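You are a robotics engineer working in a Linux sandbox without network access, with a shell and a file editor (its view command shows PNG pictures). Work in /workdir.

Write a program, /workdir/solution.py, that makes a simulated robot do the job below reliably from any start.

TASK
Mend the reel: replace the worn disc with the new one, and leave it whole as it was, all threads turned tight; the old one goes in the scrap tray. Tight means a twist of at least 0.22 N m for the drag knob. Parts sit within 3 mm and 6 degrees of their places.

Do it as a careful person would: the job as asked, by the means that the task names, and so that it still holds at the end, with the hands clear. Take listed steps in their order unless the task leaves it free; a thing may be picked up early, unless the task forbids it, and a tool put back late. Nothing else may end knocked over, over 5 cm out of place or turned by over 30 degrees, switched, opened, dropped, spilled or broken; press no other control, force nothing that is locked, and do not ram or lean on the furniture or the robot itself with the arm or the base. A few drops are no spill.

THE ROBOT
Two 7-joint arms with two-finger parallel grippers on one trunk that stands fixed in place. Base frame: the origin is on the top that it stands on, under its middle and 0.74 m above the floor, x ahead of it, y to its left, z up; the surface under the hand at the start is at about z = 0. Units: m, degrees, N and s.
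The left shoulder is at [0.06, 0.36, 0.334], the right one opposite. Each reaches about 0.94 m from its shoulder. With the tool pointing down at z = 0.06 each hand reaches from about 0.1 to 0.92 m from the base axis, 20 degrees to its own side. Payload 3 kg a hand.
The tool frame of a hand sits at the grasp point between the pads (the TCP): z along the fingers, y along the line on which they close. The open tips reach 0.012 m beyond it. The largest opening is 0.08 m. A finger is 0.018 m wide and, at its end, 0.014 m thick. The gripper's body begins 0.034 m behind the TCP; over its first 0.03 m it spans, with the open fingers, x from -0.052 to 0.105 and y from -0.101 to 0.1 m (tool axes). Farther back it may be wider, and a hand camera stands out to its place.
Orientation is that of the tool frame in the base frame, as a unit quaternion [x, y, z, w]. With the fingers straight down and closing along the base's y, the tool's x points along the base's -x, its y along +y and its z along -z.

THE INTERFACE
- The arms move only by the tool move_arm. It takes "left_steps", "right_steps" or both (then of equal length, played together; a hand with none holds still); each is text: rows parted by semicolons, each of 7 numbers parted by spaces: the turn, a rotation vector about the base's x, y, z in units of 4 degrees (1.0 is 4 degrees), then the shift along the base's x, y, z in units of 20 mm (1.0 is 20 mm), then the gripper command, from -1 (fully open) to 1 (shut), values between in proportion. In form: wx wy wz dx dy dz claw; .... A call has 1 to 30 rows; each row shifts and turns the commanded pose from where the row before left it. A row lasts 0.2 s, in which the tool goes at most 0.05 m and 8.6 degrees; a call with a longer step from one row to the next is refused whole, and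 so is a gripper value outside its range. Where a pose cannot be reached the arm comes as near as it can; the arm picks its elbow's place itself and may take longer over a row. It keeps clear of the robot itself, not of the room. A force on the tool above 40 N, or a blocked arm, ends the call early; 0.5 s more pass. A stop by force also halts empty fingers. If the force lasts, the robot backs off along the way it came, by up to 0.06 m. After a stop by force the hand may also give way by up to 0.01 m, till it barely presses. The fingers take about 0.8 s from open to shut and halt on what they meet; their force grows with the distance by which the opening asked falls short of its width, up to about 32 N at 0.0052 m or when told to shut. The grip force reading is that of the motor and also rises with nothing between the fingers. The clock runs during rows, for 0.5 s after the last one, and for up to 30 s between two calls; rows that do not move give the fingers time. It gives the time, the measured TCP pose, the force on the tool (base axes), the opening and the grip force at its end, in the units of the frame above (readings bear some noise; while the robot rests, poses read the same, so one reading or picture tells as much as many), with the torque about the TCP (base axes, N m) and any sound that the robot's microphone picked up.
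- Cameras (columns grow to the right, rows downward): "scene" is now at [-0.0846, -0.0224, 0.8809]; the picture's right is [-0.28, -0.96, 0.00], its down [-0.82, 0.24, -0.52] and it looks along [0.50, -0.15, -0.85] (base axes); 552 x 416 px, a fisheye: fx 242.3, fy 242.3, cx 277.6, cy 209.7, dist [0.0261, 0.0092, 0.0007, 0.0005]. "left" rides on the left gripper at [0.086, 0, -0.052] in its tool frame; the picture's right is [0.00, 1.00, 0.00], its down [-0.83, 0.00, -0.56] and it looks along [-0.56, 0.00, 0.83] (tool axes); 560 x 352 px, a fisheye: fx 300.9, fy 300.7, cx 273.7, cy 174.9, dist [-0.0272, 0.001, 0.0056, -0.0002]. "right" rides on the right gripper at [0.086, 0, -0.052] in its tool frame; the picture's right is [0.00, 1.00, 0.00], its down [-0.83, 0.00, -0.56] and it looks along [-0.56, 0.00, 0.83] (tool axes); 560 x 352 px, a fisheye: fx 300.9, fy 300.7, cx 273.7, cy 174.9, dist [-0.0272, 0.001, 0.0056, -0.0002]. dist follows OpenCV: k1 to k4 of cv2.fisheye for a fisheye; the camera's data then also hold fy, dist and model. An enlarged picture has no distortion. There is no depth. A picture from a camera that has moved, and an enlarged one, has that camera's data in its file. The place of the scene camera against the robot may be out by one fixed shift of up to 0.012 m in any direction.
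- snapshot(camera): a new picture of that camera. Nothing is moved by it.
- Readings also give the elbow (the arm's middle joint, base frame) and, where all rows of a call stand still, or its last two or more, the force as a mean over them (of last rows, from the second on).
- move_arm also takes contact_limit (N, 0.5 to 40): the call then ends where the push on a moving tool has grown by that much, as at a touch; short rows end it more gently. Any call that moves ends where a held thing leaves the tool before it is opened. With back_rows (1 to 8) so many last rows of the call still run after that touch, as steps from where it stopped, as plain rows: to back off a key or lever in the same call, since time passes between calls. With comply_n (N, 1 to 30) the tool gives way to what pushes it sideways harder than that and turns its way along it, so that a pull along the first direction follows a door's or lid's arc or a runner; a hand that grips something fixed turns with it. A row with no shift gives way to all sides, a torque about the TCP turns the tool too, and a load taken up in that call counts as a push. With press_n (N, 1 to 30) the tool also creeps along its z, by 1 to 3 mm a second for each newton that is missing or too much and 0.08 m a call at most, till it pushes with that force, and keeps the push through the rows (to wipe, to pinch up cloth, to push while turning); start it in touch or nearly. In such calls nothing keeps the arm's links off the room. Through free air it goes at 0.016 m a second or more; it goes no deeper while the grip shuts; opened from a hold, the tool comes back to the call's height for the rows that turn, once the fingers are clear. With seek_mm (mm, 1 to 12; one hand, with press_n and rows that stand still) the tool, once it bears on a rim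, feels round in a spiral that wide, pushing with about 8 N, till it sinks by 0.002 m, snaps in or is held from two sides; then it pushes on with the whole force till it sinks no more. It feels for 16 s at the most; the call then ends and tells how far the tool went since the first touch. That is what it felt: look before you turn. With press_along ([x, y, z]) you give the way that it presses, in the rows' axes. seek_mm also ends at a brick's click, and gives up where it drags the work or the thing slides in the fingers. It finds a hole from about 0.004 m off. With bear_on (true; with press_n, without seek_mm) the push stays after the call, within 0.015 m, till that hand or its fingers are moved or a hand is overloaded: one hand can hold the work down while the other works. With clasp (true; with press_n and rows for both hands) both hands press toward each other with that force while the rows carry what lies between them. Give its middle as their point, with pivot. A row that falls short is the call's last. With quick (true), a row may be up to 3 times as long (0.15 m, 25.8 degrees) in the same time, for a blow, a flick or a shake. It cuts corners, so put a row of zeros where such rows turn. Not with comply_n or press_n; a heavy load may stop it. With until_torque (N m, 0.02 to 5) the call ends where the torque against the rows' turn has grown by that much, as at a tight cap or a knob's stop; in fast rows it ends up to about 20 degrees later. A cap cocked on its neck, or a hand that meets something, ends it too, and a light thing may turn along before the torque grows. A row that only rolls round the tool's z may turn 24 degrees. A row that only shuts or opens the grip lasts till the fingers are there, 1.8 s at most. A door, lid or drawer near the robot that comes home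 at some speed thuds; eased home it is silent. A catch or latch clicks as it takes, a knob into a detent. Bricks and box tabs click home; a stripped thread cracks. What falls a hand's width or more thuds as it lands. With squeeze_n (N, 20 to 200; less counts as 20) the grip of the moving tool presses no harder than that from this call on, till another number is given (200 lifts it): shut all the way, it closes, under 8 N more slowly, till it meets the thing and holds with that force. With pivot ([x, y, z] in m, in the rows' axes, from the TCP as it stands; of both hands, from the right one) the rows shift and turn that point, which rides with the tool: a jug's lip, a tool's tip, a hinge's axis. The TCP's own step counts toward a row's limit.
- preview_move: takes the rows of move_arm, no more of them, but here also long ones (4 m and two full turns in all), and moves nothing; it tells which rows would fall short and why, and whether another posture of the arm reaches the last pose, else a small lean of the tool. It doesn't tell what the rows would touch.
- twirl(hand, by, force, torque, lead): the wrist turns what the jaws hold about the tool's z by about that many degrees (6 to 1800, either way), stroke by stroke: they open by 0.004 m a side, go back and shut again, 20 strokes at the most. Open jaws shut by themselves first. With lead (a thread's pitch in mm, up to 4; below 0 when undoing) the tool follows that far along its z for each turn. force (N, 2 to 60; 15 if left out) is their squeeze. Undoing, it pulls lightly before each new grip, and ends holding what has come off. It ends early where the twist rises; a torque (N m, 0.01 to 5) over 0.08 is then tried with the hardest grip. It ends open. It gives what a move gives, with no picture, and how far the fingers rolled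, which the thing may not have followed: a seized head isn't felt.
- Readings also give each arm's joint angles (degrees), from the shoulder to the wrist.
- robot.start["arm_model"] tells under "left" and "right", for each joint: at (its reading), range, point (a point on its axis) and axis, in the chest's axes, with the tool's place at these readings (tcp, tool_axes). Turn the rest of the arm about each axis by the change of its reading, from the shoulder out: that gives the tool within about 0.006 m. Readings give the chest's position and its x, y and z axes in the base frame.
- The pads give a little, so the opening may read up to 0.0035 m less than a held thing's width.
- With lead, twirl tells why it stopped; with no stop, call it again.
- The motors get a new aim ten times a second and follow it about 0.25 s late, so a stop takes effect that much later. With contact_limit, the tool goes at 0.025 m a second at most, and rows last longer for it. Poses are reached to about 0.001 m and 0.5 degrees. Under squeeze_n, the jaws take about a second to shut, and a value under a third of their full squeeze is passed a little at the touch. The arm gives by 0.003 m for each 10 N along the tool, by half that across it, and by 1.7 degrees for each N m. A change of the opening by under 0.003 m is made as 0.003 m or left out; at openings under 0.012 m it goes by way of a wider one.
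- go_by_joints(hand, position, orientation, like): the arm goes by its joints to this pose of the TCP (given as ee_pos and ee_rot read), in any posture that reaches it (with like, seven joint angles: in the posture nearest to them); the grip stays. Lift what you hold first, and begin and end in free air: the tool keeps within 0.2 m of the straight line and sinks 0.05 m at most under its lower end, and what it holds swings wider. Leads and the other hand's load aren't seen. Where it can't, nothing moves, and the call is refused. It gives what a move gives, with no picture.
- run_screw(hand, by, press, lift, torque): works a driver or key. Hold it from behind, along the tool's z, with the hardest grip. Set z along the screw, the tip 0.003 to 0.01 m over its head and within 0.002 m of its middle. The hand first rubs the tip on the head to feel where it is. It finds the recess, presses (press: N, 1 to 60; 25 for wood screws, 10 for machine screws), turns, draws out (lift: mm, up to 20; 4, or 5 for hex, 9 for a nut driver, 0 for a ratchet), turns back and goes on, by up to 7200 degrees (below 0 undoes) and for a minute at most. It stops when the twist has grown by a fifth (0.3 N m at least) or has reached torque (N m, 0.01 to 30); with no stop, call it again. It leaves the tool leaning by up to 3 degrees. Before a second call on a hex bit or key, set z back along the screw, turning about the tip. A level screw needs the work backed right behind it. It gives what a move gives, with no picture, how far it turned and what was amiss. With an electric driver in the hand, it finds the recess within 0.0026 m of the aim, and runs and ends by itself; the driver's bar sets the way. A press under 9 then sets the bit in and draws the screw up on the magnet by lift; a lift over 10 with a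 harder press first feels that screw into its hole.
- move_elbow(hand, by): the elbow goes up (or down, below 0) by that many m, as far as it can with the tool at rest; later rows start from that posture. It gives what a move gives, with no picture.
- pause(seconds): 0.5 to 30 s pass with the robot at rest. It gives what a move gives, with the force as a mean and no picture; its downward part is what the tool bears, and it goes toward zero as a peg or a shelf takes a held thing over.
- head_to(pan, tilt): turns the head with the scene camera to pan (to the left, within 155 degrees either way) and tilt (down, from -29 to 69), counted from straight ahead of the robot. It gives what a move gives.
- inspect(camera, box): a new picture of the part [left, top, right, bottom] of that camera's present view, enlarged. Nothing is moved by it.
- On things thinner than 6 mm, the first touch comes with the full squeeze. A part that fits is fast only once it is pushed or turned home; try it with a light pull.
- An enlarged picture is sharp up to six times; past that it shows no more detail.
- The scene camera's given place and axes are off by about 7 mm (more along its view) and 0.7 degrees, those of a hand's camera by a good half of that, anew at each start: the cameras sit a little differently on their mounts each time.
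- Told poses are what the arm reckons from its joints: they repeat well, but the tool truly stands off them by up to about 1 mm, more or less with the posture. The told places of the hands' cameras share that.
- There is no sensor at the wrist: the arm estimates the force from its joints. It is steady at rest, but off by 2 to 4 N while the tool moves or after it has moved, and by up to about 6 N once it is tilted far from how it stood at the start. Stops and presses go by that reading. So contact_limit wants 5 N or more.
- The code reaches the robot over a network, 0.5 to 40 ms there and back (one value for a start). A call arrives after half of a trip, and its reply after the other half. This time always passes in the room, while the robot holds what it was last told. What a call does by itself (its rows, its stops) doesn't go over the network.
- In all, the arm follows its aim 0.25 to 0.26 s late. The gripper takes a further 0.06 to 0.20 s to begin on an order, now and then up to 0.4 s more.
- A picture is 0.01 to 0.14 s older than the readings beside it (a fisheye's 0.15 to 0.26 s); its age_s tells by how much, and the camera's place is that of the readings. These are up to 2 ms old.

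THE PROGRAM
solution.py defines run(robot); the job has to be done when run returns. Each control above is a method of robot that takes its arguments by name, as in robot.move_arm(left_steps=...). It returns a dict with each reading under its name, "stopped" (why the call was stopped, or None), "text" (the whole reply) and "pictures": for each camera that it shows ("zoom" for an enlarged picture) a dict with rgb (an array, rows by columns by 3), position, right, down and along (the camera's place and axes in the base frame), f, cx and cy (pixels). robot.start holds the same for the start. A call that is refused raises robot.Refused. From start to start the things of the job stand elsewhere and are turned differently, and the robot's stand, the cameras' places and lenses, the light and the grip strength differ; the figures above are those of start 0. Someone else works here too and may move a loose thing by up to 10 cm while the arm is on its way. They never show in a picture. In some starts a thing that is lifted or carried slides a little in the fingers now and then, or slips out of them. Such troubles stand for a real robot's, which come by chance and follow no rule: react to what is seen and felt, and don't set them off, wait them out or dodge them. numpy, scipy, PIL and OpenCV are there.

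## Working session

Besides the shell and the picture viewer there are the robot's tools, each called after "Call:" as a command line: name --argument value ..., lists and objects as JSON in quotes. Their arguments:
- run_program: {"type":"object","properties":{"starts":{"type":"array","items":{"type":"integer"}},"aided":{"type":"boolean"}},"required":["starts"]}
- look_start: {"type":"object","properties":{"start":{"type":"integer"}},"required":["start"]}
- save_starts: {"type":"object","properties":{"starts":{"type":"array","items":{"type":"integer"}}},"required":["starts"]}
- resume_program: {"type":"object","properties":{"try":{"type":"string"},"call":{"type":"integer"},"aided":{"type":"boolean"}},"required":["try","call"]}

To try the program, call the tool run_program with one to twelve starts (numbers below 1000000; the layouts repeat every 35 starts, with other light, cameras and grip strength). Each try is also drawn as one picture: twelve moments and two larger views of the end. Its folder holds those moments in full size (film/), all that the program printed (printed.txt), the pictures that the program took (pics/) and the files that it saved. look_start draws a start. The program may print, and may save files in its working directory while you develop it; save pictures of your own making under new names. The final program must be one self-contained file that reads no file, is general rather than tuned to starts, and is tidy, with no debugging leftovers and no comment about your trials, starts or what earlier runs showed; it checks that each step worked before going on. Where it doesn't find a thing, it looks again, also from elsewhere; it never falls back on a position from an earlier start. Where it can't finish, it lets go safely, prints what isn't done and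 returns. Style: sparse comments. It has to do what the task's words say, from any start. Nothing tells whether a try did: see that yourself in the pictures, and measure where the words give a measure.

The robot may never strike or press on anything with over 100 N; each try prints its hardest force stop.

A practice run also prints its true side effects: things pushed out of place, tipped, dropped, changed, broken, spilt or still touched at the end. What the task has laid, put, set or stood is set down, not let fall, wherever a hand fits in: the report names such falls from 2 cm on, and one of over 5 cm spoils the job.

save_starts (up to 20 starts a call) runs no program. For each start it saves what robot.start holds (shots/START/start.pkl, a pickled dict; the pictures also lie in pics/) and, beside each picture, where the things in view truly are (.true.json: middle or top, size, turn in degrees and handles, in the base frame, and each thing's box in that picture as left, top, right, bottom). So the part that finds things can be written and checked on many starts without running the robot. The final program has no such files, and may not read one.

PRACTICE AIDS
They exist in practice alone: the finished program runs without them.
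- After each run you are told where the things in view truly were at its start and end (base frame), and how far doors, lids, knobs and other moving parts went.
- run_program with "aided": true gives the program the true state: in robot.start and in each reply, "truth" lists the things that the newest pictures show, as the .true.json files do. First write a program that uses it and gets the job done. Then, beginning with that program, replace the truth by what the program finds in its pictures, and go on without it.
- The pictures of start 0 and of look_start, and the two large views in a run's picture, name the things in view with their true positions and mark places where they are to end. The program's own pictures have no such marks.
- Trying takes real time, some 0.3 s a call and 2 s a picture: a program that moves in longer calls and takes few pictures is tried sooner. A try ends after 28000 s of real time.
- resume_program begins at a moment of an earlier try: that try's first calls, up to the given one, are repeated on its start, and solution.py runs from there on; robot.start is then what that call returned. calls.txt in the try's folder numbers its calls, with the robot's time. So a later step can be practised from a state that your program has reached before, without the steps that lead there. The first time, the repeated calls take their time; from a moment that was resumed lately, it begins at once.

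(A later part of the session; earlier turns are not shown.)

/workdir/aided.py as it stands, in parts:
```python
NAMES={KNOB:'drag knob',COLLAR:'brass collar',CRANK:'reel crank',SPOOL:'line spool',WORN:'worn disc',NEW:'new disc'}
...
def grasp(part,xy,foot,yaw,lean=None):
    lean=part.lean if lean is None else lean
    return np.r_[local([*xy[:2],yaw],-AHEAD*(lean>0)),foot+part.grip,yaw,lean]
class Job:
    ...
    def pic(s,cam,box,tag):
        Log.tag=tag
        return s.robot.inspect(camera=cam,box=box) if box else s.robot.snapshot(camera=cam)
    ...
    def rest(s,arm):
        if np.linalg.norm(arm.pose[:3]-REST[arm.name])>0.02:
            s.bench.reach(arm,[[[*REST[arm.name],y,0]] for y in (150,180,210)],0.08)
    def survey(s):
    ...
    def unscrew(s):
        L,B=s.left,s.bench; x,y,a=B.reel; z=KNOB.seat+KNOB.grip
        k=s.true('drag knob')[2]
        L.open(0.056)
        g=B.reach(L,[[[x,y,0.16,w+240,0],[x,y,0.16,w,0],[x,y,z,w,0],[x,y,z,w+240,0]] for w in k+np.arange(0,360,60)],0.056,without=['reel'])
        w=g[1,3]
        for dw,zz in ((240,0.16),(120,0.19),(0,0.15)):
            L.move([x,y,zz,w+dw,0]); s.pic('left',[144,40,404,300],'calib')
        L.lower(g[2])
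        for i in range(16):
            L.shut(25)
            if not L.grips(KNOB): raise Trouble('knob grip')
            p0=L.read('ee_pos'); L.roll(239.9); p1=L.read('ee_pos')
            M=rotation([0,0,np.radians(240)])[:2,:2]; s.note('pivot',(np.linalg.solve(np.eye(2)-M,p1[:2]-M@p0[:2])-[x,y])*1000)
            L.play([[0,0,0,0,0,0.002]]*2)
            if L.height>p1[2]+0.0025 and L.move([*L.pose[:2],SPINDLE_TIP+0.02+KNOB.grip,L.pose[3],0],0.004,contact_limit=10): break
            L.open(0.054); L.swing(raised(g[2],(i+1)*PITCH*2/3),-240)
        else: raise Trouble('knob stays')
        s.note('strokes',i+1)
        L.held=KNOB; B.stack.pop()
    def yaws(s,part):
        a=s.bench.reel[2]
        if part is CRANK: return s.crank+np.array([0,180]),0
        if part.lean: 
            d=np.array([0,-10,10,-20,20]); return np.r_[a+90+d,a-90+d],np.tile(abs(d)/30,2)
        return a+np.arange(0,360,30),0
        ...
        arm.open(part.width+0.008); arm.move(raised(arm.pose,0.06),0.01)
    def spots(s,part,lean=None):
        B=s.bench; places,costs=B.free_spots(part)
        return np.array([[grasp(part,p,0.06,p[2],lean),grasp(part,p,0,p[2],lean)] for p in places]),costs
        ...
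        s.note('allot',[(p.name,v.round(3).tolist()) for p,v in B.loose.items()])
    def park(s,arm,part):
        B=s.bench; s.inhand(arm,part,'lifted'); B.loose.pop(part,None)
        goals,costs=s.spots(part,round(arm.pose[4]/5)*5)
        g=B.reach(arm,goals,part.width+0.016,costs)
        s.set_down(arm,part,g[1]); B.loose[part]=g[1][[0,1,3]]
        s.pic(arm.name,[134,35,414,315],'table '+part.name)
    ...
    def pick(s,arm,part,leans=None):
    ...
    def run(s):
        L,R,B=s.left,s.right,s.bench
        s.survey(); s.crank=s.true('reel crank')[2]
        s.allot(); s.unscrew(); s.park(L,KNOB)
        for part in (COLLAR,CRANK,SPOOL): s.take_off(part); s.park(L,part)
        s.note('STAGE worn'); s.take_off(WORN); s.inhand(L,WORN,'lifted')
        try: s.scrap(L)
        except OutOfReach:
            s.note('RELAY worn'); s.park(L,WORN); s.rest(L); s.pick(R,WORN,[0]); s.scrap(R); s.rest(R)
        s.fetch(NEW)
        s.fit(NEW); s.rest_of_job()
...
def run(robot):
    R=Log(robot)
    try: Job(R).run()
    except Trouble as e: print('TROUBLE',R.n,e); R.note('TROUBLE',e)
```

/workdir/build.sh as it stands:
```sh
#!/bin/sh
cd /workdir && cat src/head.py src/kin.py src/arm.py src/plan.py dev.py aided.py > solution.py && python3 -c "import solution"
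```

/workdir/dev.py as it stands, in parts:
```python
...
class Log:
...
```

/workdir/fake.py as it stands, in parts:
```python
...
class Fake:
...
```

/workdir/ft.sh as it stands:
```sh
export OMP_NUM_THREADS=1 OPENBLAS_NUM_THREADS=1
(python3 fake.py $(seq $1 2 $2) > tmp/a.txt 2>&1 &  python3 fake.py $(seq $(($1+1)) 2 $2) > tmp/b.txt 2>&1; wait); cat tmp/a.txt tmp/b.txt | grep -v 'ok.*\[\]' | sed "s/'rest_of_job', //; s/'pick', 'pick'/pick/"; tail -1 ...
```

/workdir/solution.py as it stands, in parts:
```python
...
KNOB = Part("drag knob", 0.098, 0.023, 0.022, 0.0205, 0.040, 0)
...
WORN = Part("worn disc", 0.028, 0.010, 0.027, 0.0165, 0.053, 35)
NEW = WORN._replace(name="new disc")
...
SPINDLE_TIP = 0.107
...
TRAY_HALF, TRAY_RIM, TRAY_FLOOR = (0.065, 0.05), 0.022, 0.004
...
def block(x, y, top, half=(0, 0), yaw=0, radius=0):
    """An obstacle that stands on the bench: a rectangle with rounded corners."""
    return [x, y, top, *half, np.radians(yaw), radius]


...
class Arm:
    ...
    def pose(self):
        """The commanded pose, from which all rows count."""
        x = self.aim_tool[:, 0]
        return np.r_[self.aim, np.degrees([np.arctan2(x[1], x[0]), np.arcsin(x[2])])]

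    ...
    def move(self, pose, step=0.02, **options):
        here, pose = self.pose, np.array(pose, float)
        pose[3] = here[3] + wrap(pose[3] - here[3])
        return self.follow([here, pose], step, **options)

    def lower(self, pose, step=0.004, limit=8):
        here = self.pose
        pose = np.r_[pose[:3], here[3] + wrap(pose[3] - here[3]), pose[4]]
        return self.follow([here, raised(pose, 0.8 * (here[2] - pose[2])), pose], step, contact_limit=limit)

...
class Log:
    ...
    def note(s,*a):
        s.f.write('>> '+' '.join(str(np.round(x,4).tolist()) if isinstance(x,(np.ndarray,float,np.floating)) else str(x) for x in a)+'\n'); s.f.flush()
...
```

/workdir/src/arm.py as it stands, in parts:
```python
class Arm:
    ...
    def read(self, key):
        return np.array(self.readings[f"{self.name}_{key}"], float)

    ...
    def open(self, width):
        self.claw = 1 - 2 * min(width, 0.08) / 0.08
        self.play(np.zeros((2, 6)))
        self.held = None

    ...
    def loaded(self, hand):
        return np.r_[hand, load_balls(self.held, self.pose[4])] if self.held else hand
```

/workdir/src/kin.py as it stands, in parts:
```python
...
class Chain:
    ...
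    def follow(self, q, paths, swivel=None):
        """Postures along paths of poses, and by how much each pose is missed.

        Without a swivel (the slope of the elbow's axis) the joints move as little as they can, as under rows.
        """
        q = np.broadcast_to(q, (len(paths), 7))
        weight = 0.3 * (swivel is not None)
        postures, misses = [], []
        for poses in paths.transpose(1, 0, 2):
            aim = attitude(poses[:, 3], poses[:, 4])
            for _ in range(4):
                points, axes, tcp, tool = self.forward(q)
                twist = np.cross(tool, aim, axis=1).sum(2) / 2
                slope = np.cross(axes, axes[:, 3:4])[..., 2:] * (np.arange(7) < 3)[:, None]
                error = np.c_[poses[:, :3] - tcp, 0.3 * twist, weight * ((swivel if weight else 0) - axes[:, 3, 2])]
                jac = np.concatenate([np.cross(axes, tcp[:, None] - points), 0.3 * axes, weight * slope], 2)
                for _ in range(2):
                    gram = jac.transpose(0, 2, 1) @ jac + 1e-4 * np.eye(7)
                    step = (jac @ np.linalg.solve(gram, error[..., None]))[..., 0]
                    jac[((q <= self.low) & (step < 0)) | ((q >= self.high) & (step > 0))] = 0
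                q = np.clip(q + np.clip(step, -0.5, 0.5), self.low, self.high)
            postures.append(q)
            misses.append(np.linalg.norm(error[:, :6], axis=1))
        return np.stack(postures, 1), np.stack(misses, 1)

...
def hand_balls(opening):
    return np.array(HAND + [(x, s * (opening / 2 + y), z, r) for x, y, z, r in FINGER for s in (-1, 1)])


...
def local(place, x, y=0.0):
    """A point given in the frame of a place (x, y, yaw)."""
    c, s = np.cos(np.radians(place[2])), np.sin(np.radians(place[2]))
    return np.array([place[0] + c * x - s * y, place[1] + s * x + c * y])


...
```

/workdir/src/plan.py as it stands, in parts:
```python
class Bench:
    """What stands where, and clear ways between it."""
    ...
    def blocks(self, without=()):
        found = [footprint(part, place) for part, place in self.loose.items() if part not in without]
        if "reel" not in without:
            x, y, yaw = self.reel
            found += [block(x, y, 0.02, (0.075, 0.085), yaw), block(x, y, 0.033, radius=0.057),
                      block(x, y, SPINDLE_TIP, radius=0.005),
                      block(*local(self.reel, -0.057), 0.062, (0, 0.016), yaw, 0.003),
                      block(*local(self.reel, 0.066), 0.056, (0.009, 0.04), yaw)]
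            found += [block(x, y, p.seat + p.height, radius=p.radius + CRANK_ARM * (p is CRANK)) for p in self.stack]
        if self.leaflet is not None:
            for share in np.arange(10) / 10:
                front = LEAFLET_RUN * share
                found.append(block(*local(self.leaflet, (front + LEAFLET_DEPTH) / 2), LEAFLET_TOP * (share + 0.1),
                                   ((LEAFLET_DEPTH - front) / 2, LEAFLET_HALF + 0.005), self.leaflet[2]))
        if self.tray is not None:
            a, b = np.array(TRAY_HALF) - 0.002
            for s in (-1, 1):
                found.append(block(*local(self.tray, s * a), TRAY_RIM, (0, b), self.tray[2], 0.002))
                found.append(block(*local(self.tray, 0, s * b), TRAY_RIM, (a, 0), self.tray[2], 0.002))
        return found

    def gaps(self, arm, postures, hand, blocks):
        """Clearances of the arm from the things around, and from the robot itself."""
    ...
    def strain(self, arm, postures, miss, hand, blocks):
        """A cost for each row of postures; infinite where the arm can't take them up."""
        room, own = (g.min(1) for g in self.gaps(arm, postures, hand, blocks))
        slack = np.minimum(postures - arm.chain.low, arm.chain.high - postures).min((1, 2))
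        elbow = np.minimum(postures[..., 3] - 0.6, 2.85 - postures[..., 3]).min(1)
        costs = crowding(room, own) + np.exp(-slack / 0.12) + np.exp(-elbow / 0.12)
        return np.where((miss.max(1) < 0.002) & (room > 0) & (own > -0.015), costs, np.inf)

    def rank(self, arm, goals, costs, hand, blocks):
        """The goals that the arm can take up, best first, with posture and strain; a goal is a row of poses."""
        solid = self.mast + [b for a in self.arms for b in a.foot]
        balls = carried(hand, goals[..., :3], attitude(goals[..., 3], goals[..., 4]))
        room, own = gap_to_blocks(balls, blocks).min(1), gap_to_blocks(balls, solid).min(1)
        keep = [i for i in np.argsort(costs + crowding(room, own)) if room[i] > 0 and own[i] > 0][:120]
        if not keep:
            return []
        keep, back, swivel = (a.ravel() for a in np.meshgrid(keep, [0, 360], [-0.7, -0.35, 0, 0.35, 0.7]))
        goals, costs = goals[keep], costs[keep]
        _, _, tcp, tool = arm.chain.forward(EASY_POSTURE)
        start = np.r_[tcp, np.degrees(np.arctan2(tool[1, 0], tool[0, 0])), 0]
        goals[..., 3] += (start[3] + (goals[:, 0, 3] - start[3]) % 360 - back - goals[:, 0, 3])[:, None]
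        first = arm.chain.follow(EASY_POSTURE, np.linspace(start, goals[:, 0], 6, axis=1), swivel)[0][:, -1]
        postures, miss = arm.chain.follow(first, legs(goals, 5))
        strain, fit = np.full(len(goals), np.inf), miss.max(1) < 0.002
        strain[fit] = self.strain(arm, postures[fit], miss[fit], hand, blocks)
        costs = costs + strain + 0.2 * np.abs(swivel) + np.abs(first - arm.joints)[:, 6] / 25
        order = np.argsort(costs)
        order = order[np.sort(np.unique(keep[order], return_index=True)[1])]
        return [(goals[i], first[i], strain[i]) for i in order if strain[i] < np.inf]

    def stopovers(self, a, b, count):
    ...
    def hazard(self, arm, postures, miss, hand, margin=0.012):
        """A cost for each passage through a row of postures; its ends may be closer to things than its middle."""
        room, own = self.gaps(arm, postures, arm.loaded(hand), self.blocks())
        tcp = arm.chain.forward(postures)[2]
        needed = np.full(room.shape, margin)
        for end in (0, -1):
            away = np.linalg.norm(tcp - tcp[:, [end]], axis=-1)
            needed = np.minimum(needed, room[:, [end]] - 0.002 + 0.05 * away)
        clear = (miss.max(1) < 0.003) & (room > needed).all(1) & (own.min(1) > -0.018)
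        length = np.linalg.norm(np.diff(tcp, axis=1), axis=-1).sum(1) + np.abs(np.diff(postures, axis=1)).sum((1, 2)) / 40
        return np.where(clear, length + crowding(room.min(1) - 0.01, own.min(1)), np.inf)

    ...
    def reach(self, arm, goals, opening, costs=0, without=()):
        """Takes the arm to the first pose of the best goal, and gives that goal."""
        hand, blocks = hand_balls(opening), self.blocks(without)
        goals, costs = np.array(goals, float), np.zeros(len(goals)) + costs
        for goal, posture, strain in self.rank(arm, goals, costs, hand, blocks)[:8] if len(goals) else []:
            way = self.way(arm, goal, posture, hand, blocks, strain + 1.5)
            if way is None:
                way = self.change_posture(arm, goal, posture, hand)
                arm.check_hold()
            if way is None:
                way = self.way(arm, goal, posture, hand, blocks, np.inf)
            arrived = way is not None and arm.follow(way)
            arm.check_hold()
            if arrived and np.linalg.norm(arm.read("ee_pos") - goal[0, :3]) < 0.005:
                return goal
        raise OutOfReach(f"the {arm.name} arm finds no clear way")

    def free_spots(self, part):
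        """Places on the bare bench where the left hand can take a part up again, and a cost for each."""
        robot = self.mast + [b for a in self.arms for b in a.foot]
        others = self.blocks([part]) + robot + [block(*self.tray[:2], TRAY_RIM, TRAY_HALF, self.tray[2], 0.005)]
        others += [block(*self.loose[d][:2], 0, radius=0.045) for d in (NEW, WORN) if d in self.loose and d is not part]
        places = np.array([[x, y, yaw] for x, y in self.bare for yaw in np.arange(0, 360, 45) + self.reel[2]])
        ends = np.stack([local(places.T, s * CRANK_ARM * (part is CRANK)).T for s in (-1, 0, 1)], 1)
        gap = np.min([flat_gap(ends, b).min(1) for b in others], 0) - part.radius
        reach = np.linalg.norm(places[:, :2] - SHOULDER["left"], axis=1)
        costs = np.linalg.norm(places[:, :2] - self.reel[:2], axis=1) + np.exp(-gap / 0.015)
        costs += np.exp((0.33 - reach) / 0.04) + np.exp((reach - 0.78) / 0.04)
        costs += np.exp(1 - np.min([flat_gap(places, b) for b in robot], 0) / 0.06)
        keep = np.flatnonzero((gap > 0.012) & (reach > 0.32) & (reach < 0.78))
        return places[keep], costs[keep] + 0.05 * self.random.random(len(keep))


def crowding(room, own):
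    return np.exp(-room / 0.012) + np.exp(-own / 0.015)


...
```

```bash
cd /workdir && cat > t_dbg.py <<'E'
import sys,os,numpy as np,pickle
import fake; from fake import S
np.set_printoptions(precision=3,suppress=True,linewidth=200)
S.Arm.grips=lambda s,p:True; S.Job.inhand=lambda *a:None
t0=S.Job.true
S.Job.true=lambda s,n: next((v for p,v in s.bench.loose.items() if S.NAMES[p]==n),None) if any(S.NAMES[p]==n for p in s.bench.loose) else t0(s,n)
p0=S.Bench.reach; h0=S.Bench.hazard; c0=S.Arm.can_follow; cp0=S.Bench.change_posture; tp0=S.Arm.take_posture
L=[]
def hz(s,arm,postures,miss,hand):
    c=h0(s,arm,postures,miss,hand); room,own=s.gaps(arm,postures,arm.loaded(hand),s.blocks())
    L.append(f'  hz n{len(c)} ok{np.isfinite(c).sum()} miss_ok{(miss.max(1)<.003).sum()} room_ok{(room.min(1)>.012).sum()} own_ok{(own.min(1)>-.018).sum()} q0 {np.degrees(postures[0,0]).round()} r0 {room[0,0]:.3f} o0 {own[0,0]:.3f}'); return c
def cf(s,p):
    r=c0(s,p); L.append(f'    can {r}'); return r
def cp(s,arm,goal,posture,hand):
    L.append(f' change {goal[0]}'); return cp0(s,arm,goal,posture,hand)
def tp(s,*a): L.append('    gbj'); return tp0(s,*a)
def plan(s,*a,**k):
    L.clear()
    try: return p0(s,*a,**k)
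    except S.OutOfReach:
        print('\n'.join(L[:22])); print([l for l in L if 'change' in l]); raise S.Trouble
S.Bench.reach=plan; S.Bench.hazard=hz; S.Arm.can_follow=cf; S.Bench.change_posture=cp; S.Arm.take_posture=tp
os.chdir('tmp')
for n in sys.argv[1:]:
    try: S.Job(S.Log(fake.Fake(n))).run()
    except S.Trouble: pass
E
timeout 500 python3 t_dbg.py 3 4 23
```

```text
  hz n150 ok0 miss_ok0 room_ok65 own_ok19 q0 [ 83.   8.  -7. 142. 116.   9.  53.] r0 0.018 o0 0.055
 change [   0.136    0.12     0.076 -150.      35.   ]
  hz n240 ok142 miss_ok180 room_ok190 own_ok178 q0 [ 83.   8.  -7. 142. 116.   9.  53.] r0 0.018 o0 0.055
  hz n240 ok4 miss_ok4 room_ok184 own_ok225 q0 [  -5.   34.   39.  150. -153.  -22. -145.] r0 0.040 o0 0.046
  hz n150 ok0 miss_ok0 room_ok68 own_ok19 q0 [ 83.   8.  -7. 142. 116.   9.  53.] r0 0.018 o0 0.055
  hz n150 ok0 miss_ok0 room_ok52 own_ok16 q0 [ 83.   8.  -7. 142. 116.   9.  53.] r0 0.018 o0 0.055
 change [   0.137    0.106    0.076 -140.      35.   ]
  hz n240 ok131 miss_ok173 room_ok190 own_ok176 q0 [ 83.   8.  -7. 142. 116.   9.  53.] r0 0.018 o0 0.055
  hz n240 ok10 miss_ok10 room_ok173 own_ok228 q0 [ -10.   34.   39.  155. -138.  -17. -155.] r0 0.040 o0 0.054
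  hz n150 ok0 miss_ok0 room_ok45 own_ok18 q0 [ 83.   8.  -7. 142. 116.   9.  53.] r0 0.018 o0 0.055
  hz n150 ok0 miss_ok0 room_ok52 own_ok21 q0 [ 83.   8.  -7. 142. 116.   9.  53.] r0 0.018 o0 0.055
 change [   0.128    0.119    0.076 -150.      35.   ]
  hz n240 ok127 miss_ok165 room_ok190 own_ok173 q0 [ 83.   8.  -7. 142. 116.   9.  53.] r0 0.018 o0 0.055
  hz n240 ok4 miss_ok4 room_ok177 own_ok223 q0 [  -5.   34.   39.  151. -151.  -21. -146.] r0 0.039 o0 0.043
  hz n150 ok0 miss_ok0 room_ok54 own_ok21 q0 [ 83.   8.  -7. 142. 116.   9.  53.] r0 0.018 o0 0.055
  hz n150 ok0 miss_ok0 room_ok49 own_ok9 q0 [ 83.   8.  -7. 142. 116.   9.  53.] r0 0.018 o0 0.055
 change [   0.13     0.104    0.076 -150.      35.   ]
  hz n240 ok139 miss_ok175 room_ok208 own_ok172 q0 [ 83.   8.  -7. 142. 116.   9.  53.] r0 0.018 o0 0.055
  hz n240 ok6 miss_ok7 room_ok199 own_ok219 q0 [  -2.   34.   39.  149. -150.  -22. -145.] r0 0.039 o0 0.057
  hz n150 ok0 miss_ok0 room_ok65 own_ok19 q0 [ 83.   8.  -7. 142. 116.   9.  53.] r0 0.018 o0 0.055
  hz n150 ok0 miss_ok0 room_ok63 own_ok31 q0 [ 83.   8.  -7. 142. 116.   9.  53.] r0 0.018 o0 0.055
 change [   0.136    0.121    0.076 -140.      35.   ]
[' change [   0.136    0.12     0.076 -150.      35.   ]', ' change [   0.137    0.106    0.076 -140.      35.   ]', ' change [   0.128    0.119    0.076 -150.      35.   ]', ' change [   0.13     0.104    0.076 -150.      35.   ]', ' change [   0.136    0.121    0.076 -140.      35.   ]', ' change [   0.138    0.105    0.076 -150.      35.   ]', ' change [   0.129    0.105    0.076 -140.      35.   ]', ' change [   0.128    0.12     0.076 -140.      35.   ]']
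  hz n150 ok0 miss_ok0 room_ok40 own_ok6 q0 [ 14.  40.  68. 123. -37.  85.  17.] r0 0.018 o0 0.031
 change [   0.067    0.163    0.076 -190.      35.   ]
  hz n240 ok165 miss_ok188 room_ok194 own_ok215 q0 [ 14.  40.  68. 123. -37.  85.  17.] r0 0.018 o0 0.031
  hz n240 ok0 miss_ok0 room_ok184 own_ok108 q0 [  39.   28.   12.  151. -148.  -33. -171.] r0 0.040 o0 0.015
  hz n150 ok0 miss_ok0 room_ok39 own_ok2 q0 [ 14.  40.  68. 123. -37.  85.  17.] r0 0.018 o0 0.031
  hz n150 ok0 miss_ok0 room_ok51 own_ok6 q0 [ 14.  40.  68. 123. -37.  85.  17.] r0 0.018 o0 0.031
 change [   0.06     0.16     0.076 -190.      35.   ]
  hz n240 ok142 miss_ok176 room_ok194 own_ok191 q0 [ 14.  40.  68. 123. -37.  85.  17.] r0 0.018 o0 0.031
  hz n240 ok1 miss_ok1 room_ok176 own_ok98 q0 [  23.   32.   32.  150. -164.  -30. -151.] r0 0.039 o0 0.015
  hz n150 ok0 miss_ok0 room_ok37 own_ok1 q0 [ 14.  40.  68. 123. -37.  85.  17.] r0 0.018 o0 0.031
  hz n150 ok0 miss_ok0 room_ok42 own_ok10 q0 [ 14.  40.  68. 123. -37.  85.  17.] r0 0.018 o0 0.031
 change [   0.053    0.173    0.076 -200.      35.   ]
  hz n240 ok149 miss_ok191 room_ok204 own_ok188 q0 [ 14.  40.  68. 123. -37.  85.  17.] r0 0.018 o0 0.031
  hz n240 ok0 miss_ok0 room_ok190 own_ok100 q0 [  41.   29.   17.  150. -157.  -33. -166.] r0 0.039 o0 0.014
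  hz n150 ok0 miss_ok0 room_ok34 own_ok3 q0 [ 14.  40.  68. 123. -37.  85.  17.] r0 0.018 o0 0.031
  hz n150 ok0 miss_ok0 room_ok21 own_ok2 q0 [ 14.  40.  68. 123. -37.  85.  17.] r0 0.018 o0 0.031
 change [   0.06     0.176    0.076 -200.      35.   ]
  hz n240 ok171 miss_ok192 room_ok202 own_ok210 q0 [ 14.  40.  68. 123. -37.  85.  17.] r0 0.018 o0 0.031
  hz n240 ok1 miss_ok1 room_ok189 own_ok100 q0 [  37.   29.   19.  150. -160.  -33. -163.] r0 0.040 o0 0.014
  hz n150 ok0 miss_ok0 room_ok34 own_ok13 q0 [ 14.  40.  68. 123. -37.  85.  17.] r0 0.018 o0 0.031
  hz n150 ok0 miss_ok0 room_ok59 own_ok0 q0 [ 14.  40.  68. 123. -37.  85.  17.] r0 0.018 o0 0.031
 change [   0.067    0.164    0.076 -180.      35.   ]
[' change [   0.067    0.163    0.076 -190.      35.   ]', ' change [   0.06     0.16     0.076 -190.      35.   ]', ' change [   0.053    0.173    0.076 -200.      35.   ]', ' change [   0.06     0.176    0.076 -200.      35.   ]', ' change [   0.067    0.164    0.076 -180.      35.   ]', ' change [   0.06     0.161    0.076 -180.      35.   ]', ' change [   0.053    0.174    0.076 -190.      35.   ]', ' change [   0.074    0.167    0.076 -180.      35.   ]']
  hz n150 ok0 miss_ok108 room_ok83 own_ok0 q0 [-52. -26. 125. 129.  34.  41. -41.] r0 0.018 o0 -0.030
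 change [  0.54    0.34    0.074 135.      0.   ]
  hz n240 ok0 miss_ok169 room_ok189 own_ok0 q0 [-52. -26. 125. 129.  34.  41. -41.] r0 0.018 o0 -0.030
  hz n240 ok140 miss_ok184 room_ok168 own_ok214 q0 [  2.  18.   0. 141.   0.  21. -43.] r0 0.092 o0 0.206
  hz n150 ok0 miss_ok105 room_ok104 own_ok0 q0 [-52. -26. 125. 129.  34.  41. -41.] r0 0.018 o0 -0.030
  hz n150 ok0 miss_ok119 room_ok117 own_ok0 q0 [-52. -26. 125. 129.  34.  41. -41.] r0 0.018 o0 -0.030
 change [  0.52    0.34    0.074 135.      0.   ]
  hz n240 ok0 miss_ok174 room_ok188 own_ok0 q0 [-52. -26. 125. 129.  34.  41. -41.] r0 0.018 o0 -0.030
  hz n240 ok140 miss_ok191 room_ok175 own_ok211 q0 [  3.  16.   0. 144.   0.  20. -43.] r0 0.095 o0 0.206
  hz n150 ok0 miss_ok111 room_ok94 own_ok0 q0 [-52. -26. 125. 129.  34.  41. -41.] r0 0.018 o0 -0.030
  hz n150 ok0 miss_ok119 room_ok105 own_ok0 q0 [-52. -26. 125. 129.  34.  41. -41.] r0 0.018 o0 -0.030
 change [ 0.54   0.34   0.074 90.     0.   ]
  hz n240 ok0 miss_ok170 room_ok189 own_ok0 q0 [-52. -26. 125. 129.  34.  41. -41.] r0 0.018 o0 -0.030
  hz n240 ok143 miss_ok197 room_ok169 own_ok205 q0 [  2.  18.   0. 141.   0.  21. -88.] r0 0.078 o0 0.206
  hz n150 ok0 miss_ok127 room_ok91 own_ok0 q0 [-52. -26. 125. 129.  34.  41. -41.] r0 0.018 o0 -0.030
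  hz n150 ok0 miss_ok118 room_ok107 own_ok0 q0 [-52. -26. 125. 129.  34.  41. -41.] r0 0.018 o0 -0.030
 change [  0.54    0.32    0.074 135.      0.   ]
  hz n240 ok0 miss_ok176 room_ok198 own_ok0 q0 [-52. -26. 125. 129.  34.  41. -41.] r0 0.018 o0 -0.030
  hz n240 ok140 miss_ok186 room_ok171 own_ok206 q0 [  5.  18.   0. 140.   0.  21. -40.] r0 0.080 o0 0.205
  hz n150 ok0 miss_ok119 room_ok103 own_ok0 q0 [-52. -26. 125. 129.  34.  41. -41.] r0 0.018 o0 -0.030
  hz n150 ok0 miss_ok107 room_ok90 own_ok0 q0 [-52. -26. 125. 129.  34.  41. -41.] r0 0.018 o0 -0.030
 change [ 0.54   0.32   0.074 90.     0.   ]
[' change [  0.54    0.34    0.074 135.      0.   ]', ' change [  0.52    0.34    0.074 135.      0.   ]', ' change [ 0.54   0.34   0.074 90.     0.   ]', ' change [  0.54    0.32    0.074 135.      0.   ]', ' change [ 0.54   0.32   0.074 90.     0.   ]', ' change [ 0.54   0.32   0.074 45.     0.   ]', ' change [  0.52    0.32    0.074 135.      0.   ]', ' change [ 0.54   0.34   0.074 45.     0.   ]']
```

```bash
cd /workdir && python3 - <<'E'
s=open('src/kin.py').read()
s=s.replace('''        weight = 0.3 * (swivel is not None)
''','''        weight = 0.3 * (swivel is not None)
        low = np.where((np.arange(7) == 5) & (weight > 0), 0.1, self.low)
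''').replace("(q <= self.low)","(q <= low)").replace("0.5), self.low, self.high)","0.5), low, self.high)")
open('src/kin.py','w').write(s)
E
./build.sh; cat > t_tray.py <<'E'
import sys,os,numpy as np
import fake; from fake import S
np.set_printoptions(precision=2,suppress=True,linewidth=200)
os.chdir('tmp')
for n in map(int,sys.argv[1:]):
    J=S.Job(S.Log(fake.Fake(n))); J.survey(); B=J.bench; B.stack=[]; out=[]
    for arm,leans in ((J.left,(-35,0,20,35,50)),(J.right,(-35,0,35))):
        if arm is J.right: J.rest(J.left)
        for l in leans:
            spots=[S.local(B.tray,u,v) for u in (-0.02,0.02) for v in (-0.01,0.01)]+[B.tray]
            G=np.array([[S.grasp(S.WORN,p,0.06,w,l),S.grasp(S.WORN,p,0.004,w,l)] for p in spots for w in range(0,360,15)])
            r=B.rank(arm,G,np.zeros(len(G)),S.hand_balls(0.06),B.blocks())
            out.append(f'{arm.name[0]}{l}: {len(r)}'+(f' {r[0][2]:.2f} y{r[0][0][0,3]%360:.0f}' if r else ''))
            if l==35 and arm is J.left and r: q=np.degrees(r[0][1]).round()
    print(n,B.tray[:2],' | '.join(out),q)
E
timeout 550 python3 t_tray.py 0 2 3 4 5 6 7 8 10 12 15 16 17 19
```

```text
0 [0.1  0.15] l-35: 7 2.35 y15 | l0: 10 2.43 y15 | l20: 4 5.44 y330 | l35: 8 3.09 y225 | l50: 5 3.00 y180 | r-35: 10 0.44 y345 | r0: 38 0.66 y345 | r35: 15 0.51 y180 [ -21.   37.   56.  166. -164.    6. -119.]
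2 [0.14 0.11] l-35: 12 1.01 y255 | l0: 13 1.42 y0 | l20: 26 1.72 y90 | l35: 13 1.17 y75 | l50: 1 3.67 y210 | r-35: 10 0.45 y15 | r0: 38 0.36 y15 | r35: 11 0.46 y225 [ -8.  46.  78. 153. -59.  78.  21.]
3 [0.13 0.12] l-35: 12 1.35 y330 | l0: 16 1.64 y0 | l20: 17 3.00 y135 | l35: 11 1.41 y150 | l50: 5 1.31 y180 | r-35: 11 0.47 y345 | r0: 38 0.44 y330 | r35: 11 0.50 y180 [-32.  46.  76. 160. -39.  55.  59.]
4 [0.06 0.16] l-35: 4 2.64 y180 | l0: 5 3.41 y0 | l20: 2 3.64 y345 | l35: 1 6.07 y30 | l50: 1 3.36 y15 | r-35: 8 0.63 y0 | r0: 36 1.23 y180 | r35: 10 0.76 y180 [104.  -5.   0. 173. -37.  44. -12.]
5 [0.11 0.18] l-35: 4 3.62 y270 | l0: 6 3.05 y285 | l20: 2 6.01 y0 | l35: 6 3.40 y90 | l50: 1 4.55 y30 | r-35: 6 0.89 y0 | r0: 26 0.64 y255 | r35: 10 0.98 y45 [-23.  45.  83. 165. -56.  72.  33.]
6 [0.13 0.12] l-35: 9 1.16 y285 | l0: 16 1.49 y120 | l20: 15 2.37 y105 | l35: 9 1.08 y135 | l50: 2 0.89 y135 | r-35: 11 0.46 y345 | r0: 36 0.45 y300 | r35: 11 0.53 y150 [-27.  46.  76. 157. -42.  61.  52.]
7 [0.08 0.17] l-35: 7 3.31 y285 | l0: 9 3.08 y120 | l20: 3 3.29 y120 | l35: 5 3.44 y120 | l50: 2 2.18 y150 | r-35: 9 0.52 y345 | r0: 30 0.99 y315 | r35: 9 0.52 y165 [-27.  45.  81. 167. -47.  62.  50.]
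8 [0.1  0.07] l-35: 7 1.53 y30 | l0: 22 2.02 y90 | l20: 10 2.00 y255 | l35: 7 1.69 y240 | l50: 0 | r-35: 9 0.45 y30 | r0: 27 0.59 y15 | r35: 8 0.60 y210 [-13.  20.  85. 162. 139.  10. -15.]
10 [0.02 0.17] l-35: 6 2.97 y180 | l0: 4 4.60 y90 | l20: 6 2.92 y345 | l35: 5 3.03 y45 | l50: 3 2.26 y15 | r-35: 8 0.80 y0 | r0: 29 1.40 y225 | r35: 15 0.82 y180 [ 11.  45.  84. 164. -61.  76.  24.]
12 [0.11 0.15] l-35: 5 2.81 y30 | l0: 13 2.17 y0 | l20: 6 4.72 y240 | l35: 7 3.22 y75 | l50: 3 4.08 y195 | r-35: 8 0.47 y0 | r0: 38 0.55 y0 | r35: 15 0.55 y195 [-16.  45.  84. 165. -60.  75.  26.]
15 [0.11 0.15] l-35: 7 1.43 y270 | l0: 14 2.38 y15 | l20: 11 4.54 y270 | l35: 9 1.50 y90 | l50: 0 | r-35: 8 0.60 y30 | r0: 38 0.49 y270 | r35: 15 0.75 y225 [-16.  45.  81. 160. -54.  73.  32.]
16 [0.07 0.17] l-35: 6 2.48 y285 | l0: 8 2.96 y105 | l20: 0 | l35: 4 2.39 y105 | l50: 0 | r-35: 5 1.17 y285 | r0: 37 1.06 y225 | r35: 7 1.01 y105 [-18.  45.  81. 164. -49.  66.  44.]
17 [0.01 0.2 ] l-35: 4 4.71 y240 | l0: 4 4.88 y300 | l20: 1 3.57 y135 | l35: 2 4.20 y60 | l50: 0 | r-35: 7 0.75 y300 | r0: 20 1.78 y300 | r35: 5 0.93 y120 [  8.  45.  84. 167. -55.  71.  34.]
19 [0.15 0.12] l-35: 11 1.21 y255 | l0: 10 1.42 y15 | l20: 23 2.63 y255 | l35: 17 1.34 y75 | l50: 4 2.04 y195 | r-35: 9 0.48 y15 | r0: 30 0.34 y0 | r35: 14 0.52 y210 [-12.  45.  79. 155. -60.  78.  21.]
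```

```bash
cd /workdir && python3 - <<'E'
s=open('src/plan.py').read()
s=s.replace('''        if "reel" not in without:
            x, y, yaw = self.reel
            found += [block(x, y, 0.02, (0.075, 0.085), yaw), block(x, y, 0.033, radius=0.057),
                      block(x, y, SPINDLE_TIP, radius=0.005),
                      block(*local(self.reel, -0.057), 0.062, (0, 0.016), yaw, 0.003),
                      block(*local(self.reel, 0.066), 0.056, (0.009, 0.04), yaw)]
''','''        x, y, yaw = self.reel
        found += [block(x, y, 0.02, (0.075, 0.085), yaw), block(*local(self.reel, 0.066), 0.056, (0.009, 0.04), yaw),
                  block(*local(self.reel, -0.057), 0.062, (0, 0.016), yaw, 0.003)]
        if "spindle" not in without:
            found += [block(x, y, 0.033, radius=0.057), block(x, y, SPINDLE_TIP, radius=0.005)]
''')
s=s.replace("(own.min(1) > -0.018)","(own.min(1) > np.minimum(-0.018, own[:, 0] - 0.003))")
s=s.replace("np.abs(np.diff(postures, axis=1)).sum((1, 2)) / 40","(np.diff(postures[..., :6], axis=1) ** 2).sum((1, 2)) / 2")
s=s.replace("        costs = crowding(room, own) + np.exp(-slack / 0.12) + np.exp(-elbow / 0.12)\n","        costs = crowding(room, own) + sum(np.exp(-v / 0.12) for v in (slack, elbow, postures[..., 5].min(1)))\n")
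s=s.replace('''        order = np.argsort(costs)
        order = order[np.sort(np.unique(keep[order], return_index=True)[1])]
        return [(goals[i], first[i], strain[i]) for i in order if strain[i] < np.inf]
''','''        best = []
        while len(best) < 8 and costs.min() < np.inf:
            i = costs.argmin()
            best.append((goals[i], first[i], strain[i]))
            costs[np.abs(first - first[i]).max(1) < 0.3] = np.inf
        return best
''').replace("self.rank(arm, goals, costs, hand, blocks)[:8] if","self.rank(arm, goals, costs, hand, blocks) if")
s=s.replace('def free_spots(self, part):','def free_spots(self, part, taker):').replace('where the left hand can take a part up again','where that arm can take a part up again').replace('SHOULDER["left"], axis=1)','SHOULDER[taker.name], axis=1)')
open('src/plan.py','w').write(s)
s=open('aided.py').read()
s=s.replace("['reel']","['spindle']").replace("def spots(s,part,lean=None):","def spots(s,part,lean=None,taker=None):").replace("B.free_spots(part)","B.free_spots(part,taker or s.left)")
s=s.replace("def park(s,arm,part):","def park(s,arm,part,taker=None):").replace("s.spots(part,round(arm.pose[4]/5)*5)","s.spots(part,round(arm.pose[4]/5)*5,taker)").replace("s.park(L,WORN); s.rest(L); s.pick(R,WORN,[0])","s.park(L,WORN,R); s.rest(L); s.pick(R,WORN,[0,35])")
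s=s.replace("d=np.array([0,-10,10,-20,20]); return np.r_[a+90+d,a-90+d],np.tile(abs(d)/30,2)","d=np.array([90,100,110,120]); return np.r_[a+d,a-d],0")
open('aided.py','w').write(s)
E
./build.sh; (bash ft.sh 0 49 > tmp/ft.txt 2>&1 &) ; cp solution.py tmp/sol_keep.py; sleep 5
cat > probe.py <<'E'
def run(robot):
    R=Log(robot); J=Job(R); L=J.left; B=J.bench
    try:
        J.survey(); t=_time.time()
        x,y,a=B.reel; z=KNOB.seat+KNOB.grip
        L.open(0.06)
        g=B.reach(L,[[[x,y,0.16,w+240,0],[x,y,0.16,w,0],[x,y,z,w,0],[x,y,z,w+240,0]] for w in a+90+np.arange(0,360,60)],0.056,without=['spindle'])
        w=g[1,3]
        for dw,zz in ((240,0.16),(120,0.19),(0,0.15)):
            L.move([x,y,zz,w+dw,0]); J.pic('left',[144,40,404,300],'calib')
        spots=[(local(B.tray,u,v),np.hypot(u,v)) for u in (-0.015,0,0.015) for v in (-0.008,0,0.008)]
        g=B.reach(L,[[grasp(WORN,p,0.06,w),grasp(WORN,p,TRAY_FLOOR,w)] for p,_ in spots for w in range(0,360,10)],0.06,np.repeat([c*5 for _,c in spots],36))
        J.pic('left',[104,5,444,345],'tray'); R.note('tray',L.lower(g[1],0.006),np.round((L.read('ee_pos')-g[1,:3])*1000,1),L.read('joint angles')); L.move(g[0])
        p=B.loose[NEW]
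        g=B.reach(L,[[grasp(NEW,p,0.06,w),grasp(NEW,p,0,w)] for w in range(0,360,15)],0.066,without=[NEW])
        J.pic('left',[134,35,414,315],'table new disc'); R.note('new',L.read('joint angles'),_time.time()-t)
    except Trouble as e: print('TROUBLE',R.n,e)
E
cat probe.py >> solution.py
```

```text
(no output)
```

Call:
run_program --starts '[0,4,17,7]' --aided true

```text
start 0: the program ran to its end; ended at 42 s after 24 calls; force stops 0; side effects: none; picture: runs/016_start0/film.png
truly, at the start (base frame, m): new disc middle [0.069, -0.168, 0.005], turned -173.0 degrees; line spool middle [0.22, -0.15, 0.058], turned -90.0 degrees; reel crank middle [0.22, -0.15, 0.091], turned -90.0 degrees; brass collar middle [0.22, -0.15, 0.092], turned -90.0 degrees; drag knob middle [0.22, -0.15, 0.109], turned -90.0 degrees; scrap top [0.102, 0.154, 0.004], turned -78.0 degrees; leaflet middle [0.465, -0.166, 0.133], turned -95.0 degrees
truly, at the end (base frame, m): new disc middle [0.069, -0.168, 0.005], turned -173.0 degrees; line spool middle [0.22, -0.15, 0.058], turned -90.0 degrees; reel crank middle [0.22, -0.15, 0.091], turned -90.0 degrees; brass collar middle [0.22, -0.15, 0.092], turned -90.0 degrees; drag knob middle [0.22, -0.15, 0.109], turned -90.0 degrees; scrap top [0.101, 0.153, 0.004], turned -78.0 degrees; scrap tray middle [0.101, 0.153, 0.011], turned -78.0 degrees
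TROUBLE 24 the left arm finds no clear way

start 4: the program ran to its end; ended at 62 s after 43 calls; force stops 0; side effects: none; picture: runs/016_start4/film.png
truly, at the start (base frame, m): new disc middle [0.246, -0.245, 0.005], turned 45.0 degrees; line spool middle [0.17, -0.05, 0.058], turned -90.0 degrees; reel crank middle [0.17, -0.05, 0.091], turned -90.0 degrees; brass collar middle [0.17, -0.05, 0.092], turned -90.0 degrees; drag knob middle [0.17, -0.05, 0.109], turned -90.0 degrees; scrap top [0.063, 0.164, 0.004], turned -65.0 degrees; leaflet middle [0.439, -0.113, 0.133], turned -98.0 degrees
truly, at the end (base frame, m): new disc middle [0.246, -0.245, 0.005], turned 45.0 degrees; line spool middle [0.17, -0.05, 0.058], turned -90.0 degrees; reel crank middle [0.17, -0.05, 0.091], turned -90.0 degrees; drag knob middle [0.17, -0.05, 0.109], turned -90.0 degrees; scrap top [0.063, 0.164, 0.004], turned -65.0 degrees; leaflet middle [0.439, -0.113, 0.133], turned -98.0 degrees; scrap tray middle [0.063, 0.164, 0.011], turned -65.0 degrees

start 17: the program ran to its end; ended at 67 s after 38 calls; force stops 0; side effects: none; picture: runs/016_start17/film.png
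truly, at the start (base frame, m): new disc middle [0.39, -0.141, 0.005], turned -154.0 degrees; line spool middle [0.226, -0.057, 0.058], turned -45.0 degrees; reel crank middle [0.226, -0.057, 0.091], turned -45.0 degrees; brass collar middle [0.226, -0.057, 0.092], turned -45.0 degrees; drag knob middle [0.226, -0.057, 0.109], turned -45.0 degrees; scrap top [0.005, 0.197, 0.004], turned -9.0 degrees; leaflet middle [0.407, 0.137, 0.133], turned -34.0 degrees
truly, at the end (base frame, m): new disc middle [0.39, -0.141, 0.005], turned -154.0 degrees; line spool middle [0.226, -0.057, 0.058], turned -45.0 degrees; reel crank middle [0.226, -0.057, 0.091], turned -45.0 degrees; brass collar middle [0.226, -0.057, 0.092], turned -45.0 degrees; drag knob middle [0.226, -0.057, 0.109], turned -45.0 degrees; scrap top [0.005, 0.197, 0.004], turned -9.0 degrees; leaflet middle [0.407, 0.137, 0.133], turned -34.0 degrees

start 7: the program ran to its end; ended at 67 s after 42 calls; force stops 0; side effects: none; picture: runs/016_start7/film.png
truly, at the start (base frame, m): new disc middle [0.039, -0.213, 0.005], turned -21.0 degrees; line spool middle [0.22, -0.1, 0.058], turned -90.0 degrees; reel crank middle [0.22, -0.1, 0.091], turned -90.0 degrees; brass collar middle [0.22, -0.1, 0.092], turned -90.0 degrees; drag knob middle [0.22, -0.1, 0.109], turned -90.0 degrees; scrap top [0.079, 0.172, 0.004], turned -111.0 degrees; leaflet middle [0.499, -0.191, 0.133], turned -82.0 degrees
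truly, at the end (base frame, m): new disc middle [0.039, -0.213, 0.005], turned -21.0 degrees; line spool middle [0.22, -0.1, 0.058], turned -90.0 degrees; reel crank middle [0.22, -0.1, 0.091], turned -90.0 degrees; brass collar middle [0.22, -0.1, 0.092], turned -90.0 degrees; drag knob middle [0.22, -0.1, 0.109], turned -90.0 degrees; scrap top [0.079, 0.172, 0.004], turned -111.0 degrees; scrap tray middle [0.079, 0.172, 0.011], turned -111.0 degrees
```

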